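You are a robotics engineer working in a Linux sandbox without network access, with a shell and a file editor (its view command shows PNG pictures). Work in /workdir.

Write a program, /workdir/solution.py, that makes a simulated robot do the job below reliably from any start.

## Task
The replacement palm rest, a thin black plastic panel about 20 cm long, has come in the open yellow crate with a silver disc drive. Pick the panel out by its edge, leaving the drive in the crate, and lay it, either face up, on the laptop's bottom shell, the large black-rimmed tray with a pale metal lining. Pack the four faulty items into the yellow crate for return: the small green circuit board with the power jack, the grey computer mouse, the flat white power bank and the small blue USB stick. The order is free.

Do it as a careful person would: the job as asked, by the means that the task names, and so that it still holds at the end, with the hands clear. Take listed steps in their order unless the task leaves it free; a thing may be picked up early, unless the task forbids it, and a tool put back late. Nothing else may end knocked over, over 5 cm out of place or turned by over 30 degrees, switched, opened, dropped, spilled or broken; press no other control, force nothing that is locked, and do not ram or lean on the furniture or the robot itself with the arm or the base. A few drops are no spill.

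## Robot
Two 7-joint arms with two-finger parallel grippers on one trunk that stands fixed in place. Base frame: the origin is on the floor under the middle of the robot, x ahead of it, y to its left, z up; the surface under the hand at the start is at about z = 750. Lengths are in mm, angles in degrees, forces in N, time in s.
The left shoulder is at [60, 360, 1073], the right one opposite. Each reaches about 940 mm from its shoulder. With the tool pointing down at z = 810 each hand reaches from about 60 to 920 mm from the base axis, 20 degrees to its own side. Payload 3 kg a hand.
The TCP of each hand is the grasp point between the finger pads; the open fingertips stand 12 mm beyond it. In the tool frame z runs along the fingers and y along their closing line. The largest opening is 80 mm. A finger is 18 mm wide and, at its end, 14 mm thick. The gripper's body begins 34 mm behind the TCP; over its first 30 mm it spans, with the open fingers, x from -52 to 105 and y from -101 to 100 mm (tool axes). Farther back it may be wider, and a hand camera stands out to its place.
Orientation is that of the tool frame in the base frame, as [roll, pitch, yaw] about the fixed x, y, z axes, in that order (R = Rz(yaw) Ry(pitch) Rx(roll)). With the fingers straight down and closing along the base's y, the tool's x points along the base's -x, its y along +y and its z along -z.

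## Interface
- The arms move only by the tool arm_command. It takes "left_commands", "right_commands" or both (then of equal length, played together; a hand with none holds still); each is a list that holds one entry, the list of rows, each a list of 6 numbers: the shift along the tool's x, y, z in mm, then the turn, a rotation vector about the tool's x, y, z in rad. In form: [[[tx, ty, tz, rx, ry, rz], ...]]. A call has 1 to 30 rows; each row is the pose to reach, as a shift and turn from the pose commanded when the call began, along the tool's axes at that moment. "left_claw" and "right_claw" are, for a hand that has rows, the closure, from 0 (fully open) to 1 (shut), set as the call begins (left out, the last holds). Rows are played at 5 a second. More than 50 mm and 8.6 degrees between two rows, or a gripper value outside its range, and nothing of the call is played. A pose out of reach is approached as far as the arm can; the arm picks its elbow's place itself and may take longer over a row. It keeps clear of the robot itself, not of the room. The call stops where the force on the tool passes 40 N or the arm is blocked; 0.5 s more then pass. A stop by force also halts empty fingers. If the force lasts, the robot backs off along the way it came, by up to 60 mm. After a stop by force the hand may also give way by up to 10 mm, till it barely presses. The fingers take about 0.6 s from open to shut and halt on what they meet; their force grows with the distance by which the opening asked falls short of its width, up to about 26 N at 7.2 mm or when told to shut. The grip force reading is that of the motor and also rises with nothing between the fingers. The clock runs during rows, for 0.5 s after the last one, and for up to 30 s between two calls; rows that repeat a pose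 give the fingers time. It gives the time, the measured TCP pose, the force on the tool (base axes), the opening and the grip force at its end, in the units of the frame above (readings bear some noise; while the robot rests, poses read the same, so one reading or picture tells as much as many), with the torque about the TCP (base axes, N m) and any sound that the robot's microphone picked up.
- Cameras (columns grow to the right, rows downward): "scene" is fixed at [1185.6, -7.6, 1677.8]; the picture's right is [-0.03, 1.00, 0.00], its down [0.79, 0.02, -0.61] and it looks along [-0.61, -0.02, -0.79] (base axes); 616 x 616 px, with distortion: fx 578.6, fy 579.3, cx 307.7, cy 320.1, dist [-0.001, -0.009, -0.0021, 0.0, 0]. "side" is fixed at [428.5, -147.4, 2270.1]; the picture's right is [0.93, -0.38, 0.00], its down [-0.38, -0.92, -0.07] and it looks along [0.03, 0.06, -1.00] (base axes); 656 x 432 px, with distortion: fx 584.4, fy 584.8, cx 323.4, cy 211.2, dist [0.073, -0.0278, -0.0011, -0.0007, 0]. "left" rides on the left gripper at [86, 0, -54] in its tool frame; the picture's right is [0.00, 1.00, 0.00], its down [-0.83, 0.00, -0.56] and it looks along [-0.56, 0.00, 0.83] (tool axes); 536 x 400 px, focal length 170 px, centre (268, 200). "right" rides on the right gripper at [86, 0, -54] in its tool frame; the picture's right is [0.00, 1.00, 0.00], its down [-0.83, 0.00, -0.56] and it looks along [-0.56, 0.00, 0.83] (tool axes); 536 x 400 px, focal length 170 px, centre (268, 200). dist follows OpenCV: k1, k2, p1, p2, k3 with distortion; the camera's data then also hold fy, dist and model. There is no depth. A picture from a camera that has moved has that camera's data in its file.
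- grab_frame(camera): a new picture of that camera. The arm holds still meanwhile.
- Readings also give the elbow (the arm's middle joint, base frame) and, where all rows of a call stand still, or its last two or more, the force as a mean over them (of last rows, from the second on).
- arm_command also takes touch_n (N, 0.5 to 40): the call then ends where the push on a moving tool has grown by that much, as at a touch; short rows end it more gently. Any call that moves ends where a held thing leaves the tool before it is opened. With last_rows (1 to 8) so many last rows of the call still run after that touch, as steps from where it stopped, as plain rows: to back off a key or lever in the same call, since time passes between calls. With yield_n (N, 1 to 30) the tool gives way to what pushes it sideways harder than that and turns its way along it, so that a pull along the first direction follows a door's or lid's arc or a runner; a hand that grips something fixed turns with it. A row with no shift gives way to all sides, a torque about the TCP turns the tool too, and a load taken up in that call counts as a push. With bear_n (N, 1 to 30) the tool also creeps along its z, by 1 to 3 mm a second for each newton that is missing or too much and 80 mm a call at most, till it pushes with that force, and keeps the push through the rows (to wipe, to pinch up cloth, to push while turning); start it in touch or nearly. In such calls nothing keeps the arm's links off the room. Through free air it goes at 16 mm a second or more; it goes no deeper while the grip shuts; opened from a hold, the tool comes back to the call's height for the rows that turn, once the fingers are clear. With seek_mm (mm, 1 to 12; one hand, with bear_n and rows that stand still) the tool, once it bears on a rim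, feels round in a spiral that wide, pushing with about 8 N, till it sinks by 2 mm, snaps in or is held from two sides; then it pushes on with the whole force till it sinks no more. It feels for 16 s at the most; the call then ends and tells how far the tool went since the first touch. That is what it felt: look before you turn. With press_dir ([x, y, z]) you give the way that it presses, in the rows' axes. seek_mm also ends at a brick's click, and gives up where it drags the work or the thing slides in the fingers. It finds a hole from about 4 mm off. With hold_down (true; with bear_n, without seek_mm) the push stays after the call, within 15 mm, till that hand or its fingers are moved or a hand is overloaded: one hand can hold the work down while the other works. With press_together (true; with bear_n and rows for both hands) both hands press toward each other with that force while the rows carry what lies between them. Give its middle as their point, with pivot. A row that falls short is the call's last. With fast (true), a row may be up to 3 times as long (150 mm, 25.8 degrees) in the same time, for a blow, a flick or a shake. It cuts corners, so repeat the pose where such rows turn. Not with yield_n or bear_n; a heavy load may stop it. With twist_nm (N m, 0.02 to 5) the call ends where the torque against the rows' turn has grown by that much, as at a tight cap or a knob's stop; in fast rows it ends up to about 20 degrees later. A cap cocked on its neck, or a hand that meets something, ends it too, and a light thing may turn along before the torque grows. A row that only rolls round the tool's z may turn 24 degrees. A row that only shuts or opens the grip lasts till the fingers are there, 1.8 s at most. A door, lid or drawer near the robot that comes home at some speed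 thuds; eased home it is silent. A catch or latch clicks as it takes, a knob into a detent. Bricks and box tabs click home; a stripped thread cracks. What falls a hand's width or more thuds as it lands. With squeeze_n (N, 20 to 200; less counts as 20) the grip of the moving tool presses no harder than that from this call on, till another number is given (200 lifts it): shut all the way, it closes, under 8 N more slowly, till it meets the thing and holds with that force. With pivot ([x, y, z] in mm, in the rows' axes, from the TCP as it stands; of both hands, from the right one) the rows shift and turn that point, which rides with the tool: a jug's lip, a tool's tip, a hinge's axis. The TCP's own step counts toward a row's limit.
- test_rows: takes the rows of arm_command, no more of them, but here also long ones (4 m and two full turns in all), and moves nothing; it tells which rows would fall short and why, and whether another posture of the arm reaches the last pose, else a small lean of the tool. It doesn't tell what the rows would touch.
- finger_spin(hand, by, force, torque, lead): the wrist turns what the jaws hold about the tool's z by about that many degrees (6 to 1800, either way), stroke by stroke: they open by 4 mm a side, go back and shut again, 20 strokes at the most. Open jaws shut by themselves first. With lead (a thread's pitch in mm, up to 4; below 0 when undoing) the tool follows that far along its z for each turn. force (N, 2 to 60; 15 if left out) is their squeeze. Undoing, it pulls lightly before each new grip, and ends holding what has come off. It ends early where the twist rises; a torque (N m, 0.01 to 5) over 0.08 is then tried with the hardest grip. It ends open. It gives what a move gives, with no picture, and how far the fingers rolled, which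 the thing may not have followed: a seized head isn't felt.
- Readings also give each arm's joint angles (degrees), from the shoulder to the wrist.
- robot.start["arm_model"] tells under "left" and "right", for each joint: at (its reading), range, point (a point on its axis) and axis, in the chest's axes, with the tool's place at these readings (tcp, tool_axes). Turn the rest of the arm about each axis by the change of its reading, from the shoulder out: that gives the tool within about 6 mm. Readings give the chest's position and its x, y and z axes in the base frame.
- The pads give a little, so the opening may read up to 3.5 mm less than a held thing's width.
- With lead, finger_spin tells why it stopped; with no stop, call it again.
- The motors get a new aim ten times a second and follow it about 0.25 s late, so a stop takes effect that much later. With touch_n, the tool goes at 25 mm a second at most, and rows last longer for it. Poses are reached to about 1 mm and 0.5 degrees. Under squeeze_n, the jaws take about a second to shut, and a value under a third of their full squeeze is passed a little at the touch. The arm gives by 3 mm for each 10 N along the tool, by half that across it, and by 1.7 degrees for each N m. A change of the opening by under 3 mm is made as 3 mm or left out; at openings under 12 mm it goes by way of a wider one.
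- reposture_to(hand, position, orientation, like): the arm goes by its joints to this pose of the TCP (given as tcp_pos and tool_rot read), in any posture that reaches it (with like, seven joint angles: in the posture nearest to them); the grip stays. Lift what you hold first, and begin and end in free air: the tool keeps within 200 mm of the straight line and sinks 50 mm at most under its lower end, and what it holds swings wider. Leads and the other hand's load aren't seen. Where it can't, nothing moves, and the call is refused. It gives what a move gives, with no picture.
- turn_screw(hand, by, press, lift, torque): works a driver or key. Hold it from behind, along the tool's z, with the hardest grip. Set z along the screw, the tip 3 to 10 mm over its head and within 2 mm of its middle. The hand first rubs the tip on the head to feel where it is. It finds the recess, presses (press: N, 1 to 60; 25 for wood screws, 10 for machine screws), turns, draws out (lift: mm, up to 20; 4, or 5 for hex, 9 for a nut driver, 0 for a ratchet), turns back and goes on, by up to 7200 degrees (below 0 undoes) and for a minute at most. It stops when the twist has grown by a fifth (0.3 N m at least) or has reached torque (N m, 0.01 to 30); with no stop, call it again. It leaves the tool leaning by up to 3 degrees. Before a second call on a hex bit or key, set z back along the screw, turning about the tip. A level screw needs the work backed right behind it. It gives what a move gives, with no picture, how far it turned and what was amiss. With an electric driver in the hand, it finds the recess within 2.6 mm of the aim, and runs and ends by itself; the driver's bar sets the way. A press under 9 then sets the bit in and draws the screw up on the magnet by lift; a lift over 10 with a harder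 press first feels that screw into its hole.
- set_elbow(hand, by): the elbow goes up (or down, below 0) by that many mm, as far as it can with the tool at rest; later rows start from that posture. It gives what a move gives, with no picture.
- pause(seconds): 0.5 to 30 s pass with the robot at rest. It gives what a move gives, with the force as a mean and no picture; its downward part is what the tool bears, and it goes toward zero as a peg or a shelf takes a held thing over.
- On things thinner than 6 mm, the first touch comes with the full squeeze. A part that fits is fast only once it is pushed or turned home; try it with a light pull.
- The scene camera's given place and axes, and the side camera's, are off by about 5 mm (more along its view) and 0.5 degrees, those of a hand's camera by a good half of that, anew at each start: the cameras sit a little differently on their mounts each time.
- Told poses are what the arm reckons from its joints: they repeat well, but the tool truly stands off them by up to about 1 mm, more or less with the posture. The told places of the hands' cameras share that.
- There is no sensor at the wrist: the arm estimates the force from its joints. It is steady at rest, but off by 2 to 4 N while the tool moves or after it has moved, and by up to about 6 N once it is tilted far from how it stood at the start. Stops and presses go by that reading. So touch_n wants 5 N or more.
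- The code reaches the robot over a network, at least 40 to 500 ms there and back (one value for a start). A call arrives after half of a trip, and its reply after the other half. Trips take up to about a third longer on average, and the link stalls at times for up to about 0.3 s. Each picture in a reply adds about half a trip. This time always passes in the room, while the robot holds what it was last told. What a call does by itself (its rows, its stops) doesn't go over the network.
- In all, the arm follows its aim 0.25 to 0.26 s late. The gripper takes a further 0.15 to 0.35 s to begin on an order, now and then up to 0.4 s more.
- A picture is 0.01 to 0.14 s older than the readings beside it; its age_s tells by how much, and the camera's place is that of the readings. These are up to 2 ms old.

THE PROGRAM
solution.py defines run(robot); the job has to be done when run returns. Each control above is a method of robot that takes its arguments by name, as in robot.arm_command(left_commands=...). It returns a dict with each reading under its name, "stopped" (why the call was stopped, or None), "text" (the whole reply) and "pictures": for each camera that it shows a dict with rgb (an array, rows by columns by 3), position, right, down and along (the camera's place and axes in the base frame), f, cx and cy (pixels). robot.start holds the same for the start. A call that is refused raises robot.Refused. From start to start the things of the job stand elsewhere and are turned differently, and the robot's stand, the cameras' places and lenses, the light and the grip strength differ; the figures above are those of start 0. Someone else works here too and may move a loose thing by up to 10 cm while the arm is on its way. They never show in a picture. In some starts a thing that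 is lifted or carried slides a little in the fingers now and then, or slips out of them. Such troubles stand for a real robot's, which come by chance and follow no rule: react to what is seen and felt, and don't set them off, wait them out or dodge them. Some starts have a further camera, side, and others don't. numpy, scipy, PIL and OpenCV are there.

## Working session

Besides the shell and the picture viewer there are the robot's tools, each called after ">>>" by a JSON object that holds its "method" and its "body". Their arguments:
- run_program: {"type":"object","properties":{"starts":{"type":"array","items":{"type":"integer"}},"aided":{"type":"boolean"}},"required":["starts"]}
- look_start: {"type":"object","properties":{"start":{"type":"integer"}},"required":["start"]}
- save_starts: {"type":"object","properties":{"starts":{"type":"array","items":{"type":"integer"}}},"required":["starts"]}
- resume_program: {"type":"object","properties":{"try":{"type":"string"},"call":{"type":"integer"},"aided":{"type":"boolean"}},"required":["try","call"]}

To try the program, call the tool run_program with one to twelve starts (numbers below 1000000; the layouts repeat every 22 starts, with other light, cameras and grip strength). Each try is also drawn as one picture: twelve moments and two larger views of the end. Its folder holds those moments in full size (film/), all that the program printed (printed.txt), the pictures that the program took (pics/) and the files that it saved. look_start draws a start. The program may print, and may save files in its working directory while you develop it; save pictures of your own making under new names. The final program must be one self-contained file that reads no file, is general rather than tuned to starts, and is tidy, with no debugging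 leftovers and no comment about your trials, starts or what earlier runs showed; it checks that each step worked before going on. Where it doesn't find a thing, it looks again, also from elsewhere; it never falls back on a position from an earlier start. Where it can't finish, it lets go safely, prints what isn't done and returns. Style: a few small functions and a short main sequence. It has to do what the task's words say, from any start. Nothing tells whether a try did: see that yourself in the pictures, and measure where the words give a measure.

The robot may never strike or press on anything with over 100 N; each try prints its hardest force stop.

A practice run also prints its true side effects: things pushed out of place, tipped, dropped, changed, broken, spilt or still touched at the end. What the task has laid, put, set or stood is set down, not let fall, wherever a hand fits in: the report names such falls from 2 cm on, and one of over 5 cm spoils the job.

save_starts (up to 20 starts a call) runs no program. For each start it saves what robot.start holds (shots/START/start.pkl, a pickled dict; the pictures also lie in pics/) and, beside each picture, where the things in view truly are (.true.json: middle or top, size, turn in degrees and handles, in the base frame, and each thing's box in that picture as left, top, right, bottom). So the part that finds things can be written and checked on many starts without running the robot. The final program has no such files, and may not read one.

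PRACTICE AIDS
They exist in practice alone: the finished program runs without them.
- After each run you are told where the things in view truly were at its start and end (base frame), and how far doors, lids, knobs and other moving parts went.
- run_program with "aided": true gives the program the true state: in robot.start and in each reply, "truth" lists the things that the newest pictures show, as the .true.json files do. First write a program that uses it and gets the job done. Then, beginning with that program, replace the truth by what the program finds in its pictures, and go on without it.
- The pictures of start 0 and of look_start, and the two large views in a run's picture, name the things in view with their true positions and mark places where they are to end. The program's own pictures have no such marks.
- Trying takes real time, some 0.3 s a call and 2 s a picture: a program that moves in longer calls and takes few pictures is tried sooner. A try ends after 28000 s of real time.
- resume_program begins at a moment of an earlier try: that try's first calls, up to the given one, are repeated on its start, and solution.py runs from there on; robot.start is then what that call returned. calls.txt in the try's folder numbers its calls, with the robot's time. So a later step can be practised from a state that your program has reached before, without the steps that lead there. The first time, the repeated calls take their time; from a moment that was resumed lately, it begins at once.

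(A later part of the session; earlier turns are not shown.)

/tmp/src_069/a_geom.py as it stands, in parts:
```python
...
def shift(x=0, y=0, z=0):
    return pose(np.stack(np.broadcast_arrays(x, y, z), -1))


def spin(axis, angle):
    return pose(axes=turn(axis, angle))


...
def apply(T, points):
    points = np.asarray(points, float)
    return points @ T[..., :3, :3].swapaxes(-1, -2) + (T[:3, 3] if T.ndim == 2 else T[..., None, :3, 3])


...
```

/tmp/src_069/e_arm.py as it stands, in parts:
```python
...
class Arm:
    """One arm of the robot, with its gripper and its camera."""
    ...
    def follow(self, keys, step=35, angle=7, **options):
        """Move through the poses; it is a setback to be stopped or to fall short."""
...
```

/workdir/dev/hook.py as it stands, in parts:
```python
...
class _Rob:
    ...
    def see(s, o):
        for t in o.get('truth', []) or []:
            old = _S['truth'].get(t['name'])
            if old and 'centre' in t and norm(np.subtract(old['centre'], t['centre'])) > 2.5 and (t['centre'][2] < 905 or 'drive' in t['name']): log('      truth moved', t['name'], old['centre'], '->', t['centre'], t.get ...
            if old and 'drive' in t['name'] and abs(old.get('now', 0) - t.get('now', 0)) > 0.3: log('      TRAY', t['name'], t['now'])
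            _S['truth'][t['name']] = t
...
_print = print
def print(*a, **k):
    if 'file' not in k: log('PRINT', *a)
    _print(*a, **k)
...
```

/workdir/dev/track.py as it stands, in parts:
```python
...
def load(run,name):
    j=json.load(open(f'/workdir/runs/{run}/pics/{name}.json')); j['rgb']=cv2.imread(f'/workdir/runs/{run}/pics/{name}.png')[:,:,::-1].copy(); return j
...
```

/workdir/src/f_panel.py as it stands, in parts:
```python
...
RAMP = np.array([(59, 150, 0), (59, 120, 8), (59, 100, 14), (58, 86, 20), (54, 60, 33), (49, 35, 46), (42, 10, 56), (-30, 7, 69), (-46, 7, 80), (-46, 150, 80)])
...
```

>>> {"method": "run_program", "body": {"starts": [256,46,48,65,58,70], "aided": true}}

```text
start 256: the program ran to its end; ended at 123 s after 48 calls; force stops 0; side effects: palm rest is still touched; picture: runs/074_start256/film.png
truly, at the start (base frame, mm): palm rest middle [410.0, 0.0, 881.0], turned 180.0 degrees; laptop bottom shell middle [781.0, 33.0, 775.0], turned 90.0 degrees; power bank middle [448.0, 549.0, 757.0], turned 44.0 degrees; parts bin middle [446.0, -38.0, 812.0], turned 124.0 degrees; power jack board middle [536.0, 293.0, 757.0], turned -14.0 degrees; computer mouse middle [380.0, -364.0, 769.0], turned -21.0 degrees; usb stick middle [461.0, 204.0, 754.0], turned 92.0 degrees; disc drive eject button middle [427.0, -73.0, 890.0], slid to -0.0 (shut 0.0, open 2.0); disc drive tray middle [402.0, -19.0, 889.0], slid to 0.0 (shut 0.0, open 95.0); disc drive middle [406.0, -8.0, 890.0], turned -173.0 degrees; soldering iron cord middle [782.0, -227.0, 777.0]; tweezers leg middle [602.0, 303.0, 754.0], turned to -0.0 degrees (shut 0.0, open 6.0); tweezers middle [608.0, 306.0, 754.0], turned 90.0 degrees;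 soldering iron plug middle [665.0, -420.0, 807.0], turned 90.0 degrees; steel parts dish middle [680.0, 350.0, 759.0], turned 86.0 degrees; small plastic cup middle [650.0, 530.0, 772.0], turned 90.0 degrees
truly, at the end (base frame, mm): palm rest middle [414.0, 9.0, 1002.0], turned -146.0 degrees; laptop bottom shell middle [781.0, 33.0, 775.0], turned 90.0 degrees; power bank middle [448.0, 549.0, 757.0], turned 44.0 degrees; parts bin middle [445.0, -37.0, 812.0], turned 124.0 degrees; power jack board middle [536.0, 293.0, 757.0], turned -14.0 degrees; computer mouse middle [380.0, -364.0, 769.0], turned -21.0 degrees; usb stick middle [461.0, 204.0, 754.0], turned 92.0 degrees; disc drive middle [442.0, -32.0, 760.0], turned -146.0 degrees; disc drive tray middle [444.0, -43.0, 759.0], slid to 0.0 (shut 0.0, open 95.0)
truly, parts that move: disc drive eject button slides from 0 (shut) to 2 (open) mm: -0 at the start, -0 to -0 on the way, -0 at the end; disc drive tray slides from 0 (shut) to 95 (open) mm: 0 at the start, 0 to 0 on the way, 0 at the end; tweezers leg turns from 0 (shut) to 6 (open) degrees: -0 at the start, -0 to -0 on the way, -0 at the end; bench socket switch turns from -14 (shut) to 14 (open) degrees: -14 at the start, -14 to -14 on the way, -14 at the end
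edge 3 left [-30.   90.3]

start 46: the program ran to its end; ended at 129 s after 48 calls; force stops 0; side effects: palm rest is still touched; picture: runs/074_start46/film.png
truly, at the start (base frame, mm): palm rest middle [360.0, -50.0, 881.0], turned 180.0 degrees; laptop bottom shell middle [731.0, -17.0, 775.0], turned 90.0 degrees; power bank middle [434.0, 476.0, 757.0], turned 99.0 degrees; parts bin middle [394.0, -112.0, 812.0], turned 118.0 degrees; power jack board middle [326.0, 148.0, 757.0], turned -44.0 degrees; computer mouse middle [465.0, -319.0, 769.0], turned 131.0 degrees; usb stick middle [514.0, 115.0, 754.0], turned -148.0 degrees; disc drive tray middle [352.0, -69.0, 889.0], slid to 0.0 (shut 0.0, open 95.0); disc drive middle [356.0, -58.0, 890.0], turned -173.0 degrees; tweezers leg middle [552.0, 253.0, 754.0], turned to -0.0 degrees (shut 0.0, open 6.0); tweezers middle [558.0, 256.0, 754.0], turned 90.0 degrees; steel parts dish middle [630.0, 300.0, 759.0], turned 86.0 degrees; small plastic cup middle [600.0, 480.0, 772.0], turned 90.0 degrees; modem card middle [778.0, 265.0, 754.0], turned 78.0 degrees; laptop speaker middle [783.0, 224.0, 756.0], turned 105.0 degrees; foam swab middle [618.0, 534.0, 753.0], turned 1.0 degrees
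truly, at the end (base frame, mm): palm rest middle [367.0, -63.0, 1003.0], turned -152.0 degrees; laptop bottom shell middle [731.0, -17.0, 775.0], turned 90.0 degrees; power bank middle [434.0, 476.0, 757.0], turned 99.0 degrees; parts bin middle [394.0, -111.0, 812.0], turned 118.0 degrees; power jack board middle [326.0, 148.0, 757.0], turned -44.0 degrees; computer mouse middle [465.0, -319.0, 769.0], turned 131.0 degrees; usb stick middle [514.0, 115.0, 754.0], turned -148.0 degrees; disc drive middle [394.0, -109.0, 760.0], turned -152.0 degrees; disc drive tray middle [395.0, -120.0, 759.0], slid to 0.0 (shut 0.0, open 95.0)
truly, parts that move: disc drive tray slides from 0 (shut) to 95 (open) mm: 0 at the start, 0 to 0 on the way, 0 at the end; tweezers leg turns from 0 (shut) to 6 (open) degrees: -0 at the start, -0 to -0 on the way, -0 at the end; bit case lid turns from 0 (shut) to 180 (open) degrees: 180 at the start, 180 to 180 on the way, 180 at the end; bench socket switch turns from -14 (shut) to 14 (open) degrees: -14 at the start, -14 to -14 on the way, -14 at the end
edge 3 left [ 0.  90.3]

start 48: the program ran to its end; ended at 154 s after 50 calls; force stops 0; side effects: palm rest is still touched; picture: runs/074_start48/film.png
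truly, at the start (base frame, mm): palm rest middle [360.0, -50.0, 881.0], turned 180.0 degrees; laptop bottom shell middle [731.0, -17.0, 775.0], turned 90.0 degrees; power bank middle [305.0, 483.0, 757.0], turned 167.0 degrees; parts bin middle [440.0, -77.0, 812.0], turned -163.0 degrees; power jack board middle [407.0, 142.0, 757.0], turned 132.0 degrees; computer mouse middle [375.0, -288.0, 769.0], turned -5.0 degrees; usb stick middle [352.0, 243.0, 754.0], turned -1.0 degrees; tweezers leg middle [552.0, 253.0, 754.0], turned to -0.0 degrees (shut 0.0, open 6.0); tweezers middle [558.0, 256.0, 754.0], turned 90.0 degrees; steel parts dish middle [630.0, 300.0, 759.0], turned 86.0 degrees; disc drive middle [356.0, -58.0, 890.0], turned -173.0 degrees; disc drive tray middle [352.0, -69.0, 889.0], slid to 0.0 (shut 0.0, open 95.0); small plastic cup middle [600.0, 480.0, 772.0], turned 90.0 degrees; soldering iron cord middle [732.0, -277.0, 777.0]; foam swab middle [618.0, 534.0, 753.0], turned 1.0 degrees; modem card middle [778.0, 265.0, 754.0], turned 78.0 degrees
truly, at the end (base frame, mm): palm rest middle [491.0, -43.0, 1000.0], turned 107.0 degrees; laptop bottom shell middle [731.0, -17.0, 775.0], turned 90.0 degrees; power bank middle [305.0, 483.0, 757.0], turned 167.0 degrees; parts bin middle [444.0, -75.0, 812.0], turned -163.0 degrees; power jack board middle [407.0, 142.0, 757.0], turned 132.0 degrees; computer mouse middle [375.0, -288.0, 769.0], turned -5.0 degrees; usb stick middle [352.0, 243.0, 754.0], turned -1.0 degrees; disc drive middle [444.0, -65.0, 760.0], turned 107.0 degrees; disc drive tray middle [433.0, -63.0, 759.0], slid to -0.0 (shut 0.0, open 95.0); laptop display middle [746.0, -31.0, 758.0], turned 90.0 degrees; tweezers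 middle [558.0, 256.0, 754.0], turned 90.0 degrees; tweezers leg middle [552.0, 253.0, 754.0], turned to -0.0 degrees (shut 0.0, open 6.0)
truly, parts that move: tweezers leg turns from 0 (shut) to 6 (open) degrees: -0 at the start, -0 to -0 on the way, -0 at the end; disc drive tray slides from 0 (shut) to 95 (open) mm: 0 at the start, 0 to 4.4 on the way, -0 at the end; bit case lid turns from 0 (shut) to 180 (open) degrees: 180 at the start, 180 to 180 on the way, 180 at the end; bench socket switch turns from -14 (shut) to 14 (open) degrees: -14 at the start, -14 to -14 on the way, -14 at the end
edge 3 left [ 0.  90.3]

start 65: the program ran to its end; ended at 135 s after 47 calls; force stops 0; side effects: palm rest is still touched; picture: runs/074_start65/film.png
truly, at the start (base frame, mm): palm rest middle [360.0, -100.0, 881.0], turned -180.0 degrees; laptop bottom shell middle [731.0, -67.0, 775.0], turned 90.0 degrees; power bank middle [397.0, 459.0, 757.0], turned -165.0 degrees; parts bin middle [412.0, -129.0, 812.0], turned -88.0 degrees; power jack board middle [376.0, 294.0, 757.0], turned -54.0 degrees; computer mouse middle [374.0, -367.0, 769.0], turned 31.0 degrees; usb stick middle [505.0, 129.0, 754.0], turned 48.0 degrees; disc drive middle [356.0, -108.0, 890.0], turned -173.0 degrees; disc drive tray middle [352.0, -119.0, 889.0], slid to 0.0 (shut 0.0, open 95.0); tweezers leg middle [552.0, 203.0, 754.0], turned to -0.0 degrees (shut 0.0, open 6.0); tweezers middle [558.0, 206.0, 754.0], turned 90.0 degrees; soldering iron cord middle [732.0, -327.0, 777.0]; steel parts dish middle [630.0, 250.0, 759.0], turned 86.0 degrees; laptop display middle [746.0, -81.0, 758.0], turned 90.0 degrees; small plastic cup middle [600.0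, 430.0, 772.0], turned 90.0 degrees; display hinge rail middle [791.0, -265.0, 754.0], turned 177.0 degrees
truly, at the end (base frame, mm): palm rest middle [412.0, -71.0, 1000.0], turned -178.0 degrees; laptop bottom shell middle [731.0, -67.0, 775.0], turned 90.0 degrees; power bank middle [397.0, 459.0, 757.0], turned -165.0 degrees; parts bin middle [411.0, -126.0, 812.0], turned -89.0 degrees; power jack board middle [376.0, 294.0, 757.0], turned -54.0 degrees; computer mouse middle [374.0, -367.0, 769.0], turned 31.0 degrees; usb stick middle [505.0, 129.0, 754.0], turned 48.0 degrees; disc drive middle [414.0, -123.0, 760.0], turned -179.0 degrees; disc drive tray middle [409.0, -134.0, 759.0], slid to 0.0 (shut 0.0, open 95.0); tweezers middle [558.0, 206.0, 754.0], turned 90.0 degrees; tweezers leg middle [552.0, 203.0, 754.0], turned to -0.0 degrees (shut 0.0, open 6.0)
truly, parts that move: disc drive tray slides from 0 (shut) to 95 (open) mm: 0 at the start, 0 to 0 on the way, 0 at the end; tweezers leg turns from 0 (shut) to 6 (open) degrees: -0 at the start, -0 to -0 on the way, -0 at the end; multimeter dial turns from 0 (shut) to 120 (open) degrees: 0 at the start, 0 to 0 on the way, 0 at the end; bit case lid turns from 0 (shut) to 180 (open) degrees: 180 at the start, 180 to 180 on the way, 180 at the end; bench socket switch turns from -14 (shut) to 14 (open) degrees: -14 at the start, -14 to -14 on the way, -14 at the end
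edge 3 left [ 0.  90.3]

start 58: the program ran to its end; ended at 145 s after 49 calls; force stops 0; side effects: palm rest is still touched; picture: runs/074_start58/film.png
truly, at the start (base frame, mm): palm rest middle [410.0, 0.0, 881.0], turned 180.0 degrees; laptop bottom shell middle [781.0, 33.0, 775.0], turned 90.0 degrees; power bank middle [448.0, 549.0, 757.0], turned 44.0 degrees; parts bin middle [446.0, -38.0, 812.0], turned 124.0 degrees; power jack board middle [536.0, 293.0, 757.0], turned -14.0 degrees; computer mouse middle [380.0, -364.0, 769.0], turned -21.0 degrees; usb stick middle [461.0, 204.0, 754.0], turned 92.0 degrees; disc drive tray middle [402.0, -19.0, 889.0], slid to 0.0 (shut 0.0, open 95.0); disc drive middle [406.0, -8.0, 890.0], turned -173.0 degrees; small plastic cup middle [650.0, 530.0, 772.0], turned 90.0 degrees; tweezers leg middle [602.0, 303.0, 754.0], turned to -0.0 degrees (shut 0.0, open 6.0); tweezers middle [608.0, 306.0, 754.0], turned 90.0 degrees; steel parts dish middle [680.0, 350.0, 759.0], turned 86.0 degrees; foam swab middle [668.0, 584.0, 753.0], turned 1.0 degrees; multimeter dial middle [719.0, 650.0, 783.0], turned to 0.0 degrees (shut 0.0, open 120.0); multimeter middle [712.0, 650.0, 770.0], turned 90.0 degrees
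truly, at the end (base frame, mm): palm rest middle [413.0, 8.0, 1002.0], turned -146.0 degrees; laptop bottom shell middle [781.0, 33.0, 775.0], turned 90.0 degrees; power bank middle [448.0, 549.0, 757.0], turned 44.0 degrees; parts bin middle [445.0, -37.0, 812.0], turned 124.0 degrees; power jack board middle [536.0, 293.0, 757.0], turned -14.0 degrees; computer mouse middle [380.0, -364.0, 769.0], turned -21.0 degrees; usb stick middle [461.0, 204.0, 754.0], turned 92.0 degrees; disc drive middle [442.0, -32.0, 760.0], turned -146.0 degrees; disc drive tray middle [444.0, -44.0, 759.0], slid to 0.0 (shut 0.0, open 95.0)
truly, parts that move: disc drive tray slides from 0 (shut) to 95 (open) mm: 0 at the start, 0 to 0 on the way, 0 at the end; tweezers leg turns from 0 (shut) to 6 (open) degrees: -0 at the start, -0 to -0 on the way, -0 at the end; multimeter dial turns from 0 (shut) to 120 (open) degrees: 0 at the start, 0 to 0 on the way, 0 at the end; bit case lid turns from 0 (shut) to 180 (open) degrees: 180 at the start, 180 to 180 on the way, 180 at the end; bench socket switch turns from -14 (shut) to 14 (open) degrees: -14 at the start, -14 to -14 on the way, -14 at the end; disc drive eject button slides from 0 (shut) to 2 (open) mm: -0 at the start, -0 to -0 on the way, -0 at the end
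edge 3 left [-15.   90.3]

start 70: the program ran to its end; ended at 161 s after 49 calls; force stops 0; side effects: palm rest is still touched; picture: runs/074_start70/film.png
truly, at the start (base frame, mm): palm rest middle [360.0, -50.0, 881.0], turned 180.0 degrees; laptop bottom shell middle [731.0, -17.0, 775.0], turned 90.0 degrees; power bank middle [305.0, 483.0, 757.0], turned 167.0 degrees; parts bin middle [440.0, -77.0, 812.0], turned -163.0 degrees; power jack board middle [407.0, 142.0, 757.0], turned 132.0 degrees; computer mouse middle [375.0, -288.0, 769.0], turned -5.0 degrees; usb stick middle [352.0, 243.0, 754.0], turned -1.0 degrees; disc drive middle [356.0, -58.0, 890.0], turned -173.0 degrees; disc drive tray middle [352.0, -69.0, 889.0], slid to 0.0 (shut 0.0, open 95.0); soldering iron cord middle [732.0, -277.0, 777.0]; laptop display middle [746.0, -31.0, 758.0], turned 90.0 degrees; display hinge rail middle [791.0, -215.0, 754.0], turned 177.0 degrees; copper braid coil middle [843.0, -233.0, 752.0], turned 90.0 degrees; white aerial wire middle [858.0, -90.0, 762.0]; soldering iron plug middle [615.0, -470.0, 807.0], turned 90.0 degrees; grey aerial wire middle [891.0, -96.0, 769.0]
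truly, at the end (base frame, mm): palm rest middle [489.0, -43.0, 1002.0], turned 107.0 degrees; laptop bottom shell middle [731.0, -17.0, 775.0], turned 90.0 degrees; power bank middle [305.0, 483.0, 757.0], turned 167.0 degrees; parts bin middle [441.0, -74.0, 812.0], turned -163.0 degrees; power jack board middle [407.0, 142.0, 757.0], turned 132.0 degrees; computer mouse middle [375.0, -288.0, 769.0], turned -5.0 degrees; usb stick middle [352.0, 243.0, 754.0], turned -1.0 degrees; disc drive middle [439.0, -60.0, 760.0], turned 106.0 degrees; disc drive tray middle [428.0, -58.0, 759.0], slid to 0.0 (shut 0.0, open 95.0); laptop display middle [746.0, -31.0, 758.0], turned 90.0 degrees; tweezers middle [558.0, 256.0, 754.0], turned 90.0 degrees; tweezers leg middle [552.0, 253.0, 754.0], turned to -0.0 degrees (shut 0.0, open 6.0)
truly, parts that move: disc drive tray slides from 0 (shut) to 95 (open) mm: 0 at the start, 0 to 0 on the way, 0 at the end; tweezers leg turns from 0 (shut) to 6 (open) degrees: -0 at the start, -0 to -0 on the way, -0 at the end; bit case lid turns from 0 (shut) to 180 (open) degrees: 180 at the start, 180 to 180 on the way, 180 at the end; bench socket switch turns from -14 (shut) to 14 (open) degrees: -14 at the start, -14 to -14 on the way, -14 at the end
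edge 3 left [ 0.  90.3]
```

```bash
cd /workdir; for s in 48 70; do echo == $s; sed 's/  */ /g' runs/074_start$s/log.txt | grep -A60 INHAND | grep -v -e 'moved disc drive tray' -e INHAND | cut -d' ' -f4- | sed 's/\.0\([],]\)/\1/g; s/ q \[.*//; s/truth moved //' | cut -c1-110; done
```

```text
== 48
#42 disc drive [356, -58, 890] -> [435, -29, 959] 152.0 1
#42 arm l 25 [495.6 48.7 949.7] [-90. 0. 144.] w 8.9 F [2, 0.6, -4.9]
#43 palm rest [443, -25, 950] -> [480, -33, 885] 115.0 15
#43 disc drive [435, -29, 959] -> [469, -33, 891] 122.0 15
#43 arm l 25 [559.5 3.6 905.3] [-104. 0. 114.] w 8.9 F [2.3, 2.3, -4.1]
#44 palm rest [480, -33, 885] -> [479, -35, 883] 115.0 16
#44 arm l 25 [559.2 1. 906.6] [-106. 0. 114.] w 8.9 F [2.1, 1, -4.2]
#45 palm rest [479, -35, 883] -> [476, -36, 882] 113.0 17
#45 disc drive [468, -35, 890] -> [465, -35, 888] 120.0 17
#45 arm l 25 [556.6 -1.7 906.7] [-106. 0. 113.] w 8.9 F [2.7, 1.1, -4.8]
#46 palm rest [476, -36, 882] -> [476, -39, 881] 113.0 18
#46 disc drive [465, -35, 888] -> [465, -39, 887] 119.0 18
#46 arm l 25 [556.5 -6.7 906.8] [-107. -0. 112.] w 8.9 F [0.7, 1.6, -4]
#47 palm rest [476, -39, 881] -> [474, -40, 878] 111.0 20
#47 disc drive [465, -39, 887] -> [432, -66, 870] 107.0 20
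#47 TRAY disc drive tray 4.2
#47 arm l 25 [554.2 -9.2 907.6] [-109. 0. 111.] w 9.0 F [1.7, 1.7, -4.7]
#48 palm rest [474, -40, 878] -> [473, -44, 876] 110.0 23
#48 disc drive [432, -66, 870] -> [432, -67, 866] 107.0 23
#48 arm l 24 [551.9 -15.1 909.1] [-112. 0. 110.] w 9.1 F [2.1, 0.6, -6]
#49 palm rest [473, -44, 876] -> [462, -52, 850] 107.0 61
#49 disc drive [432, -67, 866] -> [418, -73, 810] 107.0 48
#49 TRAY disc drive tray 3.5
#49 arm l 24 [506.1 -38.6 927.3] [-150. 0. 107.] w 8.9 F [1.8, 1.4, -3.2]
#50 parts bin [437, -78, 812] -> [444, -75, 812] -163.0 0
#50 disc drive [418, -73, 810] -> [444, -65, 760] 107.0 0
#50 TRAY disc drive tray -0.0
#50 arm l 24 [ 508.1 -37.6 1088.8] [-170. 0. 107.] w 8.9 F [2.4, -0.5, -3.1]
#50 take_panel (array([ 0. , 90.3]), array([-0., -1.]))
== 70
#41 disc drive [356, -58, 890] -> [433, -30, 959] 151.0 1
#41 arm l 25 [494.1 47.3 949.1] [-90. 0. 144.] w 8.7 F [-1.6, 2, -4.5]
#42 palm rest [441, -26, 950] -> [479, -32, 886] 115.0 14
#42 disc drive [433, -30, 959] -> [468, -32, 893] 121.0 14
#42 arm l 25 [558.5 4.2 906. ] [-104. 0. 115.] w 8.7 F [-0.9, 0.8, -2.5]
#43 palm rest [479, -32, 886] -> [477, -34, 884] 114.0 16
#43 disc drive [468, -32, 893] -> [466, -34, 890] 121.0 16
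#43 arm l 25 [556.4 1.4 906.1] [-105. 0. 114.] w 8.7 F [0.3, 1.4, -4.9]
#44 palm rest [477, -34, 884] -> [475, -37, 882] 113.0 17
#44 disc drive [466, -34, 890] -> [464, -37, 888] 120.0 17
#44 arm l 25 [555. -2.6 906.6] [-107. 0. 113.] w 8.7 F [-0.8, 3, -5]
#45 arm l 25 [554.8 -4.7 906.8] [-108. -0. 112.] w 8.7 F [-1.4, 2.1, -5.4]
#46 palm rest [475, -37, 881] -> [473, -40, 879] 111.0 20
#46 disc drive [464, -37, 887] -> [431, -60, 871] 110.0 20
#46 arm l 25 [552.8 -9.9 906.9] [-109. 0. 111.] w 8.7 F [-0.9, 0.4, -3.6]
#47 palm rest [473, -40, 879] -> [471, -43, 878] 110.0 22
#47 disc drive [431, -60, 871] -> [427, -64, 867] 108.0 22
#47 arm l 24 [550.3 -13.9 909.8] [-112. -0. 110.] w 8.7 F [-1.2, 0.5, -5.1]
#48 palm rest [471, -43, 878] -> [460, -51, 850] 107.0 60
#48 parts bin [438, -77, 812] -> [435, -78, 812] -162.0 0
#48 disc drive [427, -64, 867] -> [412, -70, 807] 108.0 47
#48 arm l 24 [505. -37.7 927.2] [-150. 0. 107.] w 8.7 F [-0.7, -0.2, -2.4]
#49 parts bin [435, -78, 812] -> [441, -74, 812] -163.0 0
#49 disc drive [412, -70, 807] -> [439, -60, 760] 106.0 0
#49 arm l 24 [ 505.2 -37.7 1090.1] [-170. -0. 107.] w 8.7 F [0.6, -0.9, -1.6]
#49 take_panel (array([ 0. , 90.3]), array([-0., -1.]))
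```

```bash
cd /workdir; python3 - <<'E'
import json,glob
for f in glob.glob('/workdir/shots/*/pics/*.true.json'):
    d=json.load(open(f)); d=d if isinstance(d,list) else d.get('truth') or d.get('things') or list(d.values())[0]
    t={x['name']:x for x in d}
    if 'disc drive eject button' in t and 'disc drive' in t and 'disc drive tray' in t and t['disc drive']['tilt']==0:
        for n in t:
            if 'drive' in n: print({k:v for k,v in t[n].items() if k!='box'})
        break
E
cat > dev/x_step.py <<'E'

C = shift(446, -38, 750) @ spin(Z, 124 + 180)
def _state(o, tag=''):
    t = {x['name']: x for x in o['truth']}
    p, d, tr, c, b = (t.get(n) for n in ('palm rest', 'disc drive', 'disc drive tray', 'parts bin', 'disc drive eject button'))
    _print(tag, 'P', p and (p['tilt'], p['yaw']), 'D', d and (apply(inv(C), d['centre']).round(), d['yaw']), 'T', tr and tr['now'], 'B', b and b['now'], 'C', apply(inv(C), c['centre'])[0].round(1))
def key(t, more=0):
    a, h = (np.interp(t, RAMP[:7, 2], RAMP[:7, i]) for i in (0, 1))
    return C @ shift(a + more, 0, h) @ spin(Y, t)
def run(robot):
    arm = Arm(robot, 'left'); arm.claw = 0
    G = inv(key(10)) @ arm.pose
    for t in (13, 15, 16, 17, 18, 19, 20):
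        arm.follow([key(t) @ G], 13, 0.5)
    _state(robot.grab_frame(camera='scene'))
    for more in (1, 2, 3, 4, 6, 8):
        arm.follow([key(20, more) @ G], 0.5, 0.5); _state(robot.grab_frame(camera='scene'), more)
E
./mk src/*.py dev/hook.py dev/x_step.py
```

```text
{'name': 'disc drive eject button', 'centre': [477.0, -23.0, 890.0], 'moves': 'slides', 'axis': [-0.12, 0.99, 0.0], 'now': -0.0, 'shut_open': [0.0, 2.0]}
{'name': 'disc drive tray', 'centre': [452.0, 31.0, 889.0], 'handles': [[464.0, -23.0, 892.0]], 'moves': 'slides', 'axis': [0.12, -0.99, 0.0], 'now': 0.0, 'shut_open': [0.0, 95.0]}
{'name': 'disc drive', 'centre': [456.0, 42.0, 890.0], 'size': [128.0, 126.0, 13.0], 'yaw': -173.0, 'tilt': 0, 'foot_top_z': [884.0, 897.0]}
```

>>> {"method": "resume_program", "body": {"try": "069_start256", "call": 41, "aided": true}}

```text
start 256: the program ran to its end; ended at 103 s after 20 calls; force stops 0; side effects: palm rest is still touched; picture: runs/075_start256/film.png
truly, at the start (base frame, mm): palm rest middle [410.0, 0.0, 881.0], turned 180.0 degrees; laptop bottom shell middle [781.0, 33.0, 775.0], turned 90.0 degrees; power bank middle [448.0, 549.0, 757.0], turned 44.0 degrees; parts bin middle [446.0, -38.0, 812.0], turned 124.0 degrees; power jack board middle [536.0, 293.0, 757.0], turned -14.0 degrees; computer mouse middle [380.0, -364.0, 769.0], turned -21.0 degrees; usb stick middle [461.0, 204.0, 754.0], turned 92.0 degrees; disc drive eject button middle [427.0, -73.0, 890.0], slid to -0.0 (shut 0.0, open 2.0); disc drive tray middle [402.0, -19.0, 889.0], slid to 0.0 (shut 0.0, open 95.0); disc drive middle [406.0, -8.0, 890.0], turned -173.0 degrees; soldering iron cord middle [782.0, -227.0, 777.0]; tweezers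 leg middle [602.0, 303.0, 754.0], turned to -0.0 degrees (shut 0.0, open 6.0); tweezers middle [608.0, 306.0, 754.0], turned 90.0 degrees; soldering iron plug middle [665.0, -420.0, 807.0], turned 90.0 degrees; steel parts dish middle [680.0, 350.0, 759.0], turned 86.0 degrees; small plastic cup middle [650.0, 530.0, 772.0], turned 90.0 degrees
truly, at the end (base frame, mm): palm rest middle [431.0, -14.0, 877.0], turned -146.0 degrees; laptop bottom shell middle [781.0, 33.0, 775.0], turned 90.0 degrees; power bank middle [448.0, 549.0, 757.0], turned 44.0 degrees; parts bin middle [449.0, -43.0, 812.0], turned 124.0 degrees; power jack board middle [536.0, 293.0, 757.0], turned -14.0 degrees; computer mouse middle [380.0, -364.0, 769.0], turned -21.0 degrees; usb stick middle [461.0, 204.0, 754.0], turned 92.0 degrees; disc drive middle [456.0, -46.0, 871.0], turned -146.0 degrees; disc drive tray middle [457.0, -57.0, 866.0], slid to 0.0 (shut 0.0, open 95.0); tweezers middle [608.0, 306.0, 754.0], turned 90.0 degrees; tweezers leg middle [602.0, 303.0, 754.0], turned to -0.0 degrees (shut 0.0, open 6.0)
truly, parts that move: disc drive eject button slides from 0 (shut) to 2 (open) mm: -0 at the start, -0 to -0 on the way, -0 at the end; disc drive tray slides from 0 (shut) to 95 (open) mm: 0 at the start, 0 to 0 on the way, 0 at the end; tweezers leg turns from 0 (shut) to 6 (open) degrees: -0 at the start, -0 to -0 on the way, -0 at the end
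 P (20, -146.0) D (array([  6.,   2., 120.]), -146.0) T 0.0 B None C 0.8
1 P (21, -146.0) D (array([  7.,   3., 120.]), -146.0) T 0.0 B None C 0.8
2 P (20, -146.0) D (array([  7.,   4., 120.]), -146.0) T 0.0 B None C 2.2
3 P (21, -146.0) D (array([  8.,   3., 120.]), -146.0) T 0.0 B None C 2.2
4 P (20, -146.0) D (array([  9.,   4., 120.]), -146.0) T 0.0 B None C 2.2
6 P (20, -146.0) D (array([  9.,   3., 120.]), -146.0) T 0.0 B None C 3.6
8 P (20, -146.0) D (array([ 12.,   4., 121.]), -146.0) T 0.0 B None C 5.8
```

```bash
cd /workdir; ./mk src/*.py; grep -n "open(\|truth\|pickle\|_print\|log(" solution.py; wc -l solution.py; diff -r /tmp/src_069 src | head -100
```

```text
1357 solution.py
diff -r /tmp/src_069/f_panel.py src/f_panel.py
51,52c51,52
< # Between these tilts the drive begins to slide; they are passed slowly, so that it meets the wall gently.
< SLIDING = (15, 28)
---
> # Between these tilts the drive begins to slide. If its eject button leads they are passed very slowly, to meet the wall gently.
> SLIDING = (15, 22)
168,169c168,169
<     tilts = np.degrees(np.arccos((path[12:] @ inv(grip))[:, 2, 2].clip(-1, 1)))
<     arm.follow(path[12:], 13, np.where((SLIDING[0] < tilts) & (tilts < SLIDING[1]), 0.4, 2.5))
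---
>     tilts = np.degrees(np.arcsin((path[12:] @ inv(grip))[:, 2, 1].clip(-1, 1)))
>     arm.follow(path[12:], 13, np.where((SLIDING[0] < tilts) & (tilts < SLIDING[1]), 0.06, 2))
221c221
<     starts, ends = (wall @ shift(-out, 0, 7) @ DOWN @ spin(Y, -lean) @ shift(z=-12) for out in (135, 72))
---
>     starts, ends = (wall @ shift(-out, 0, 7) @ DOWN @ spin(Y, -lean) @ shift(z=-12) for out in (135, 77))
```

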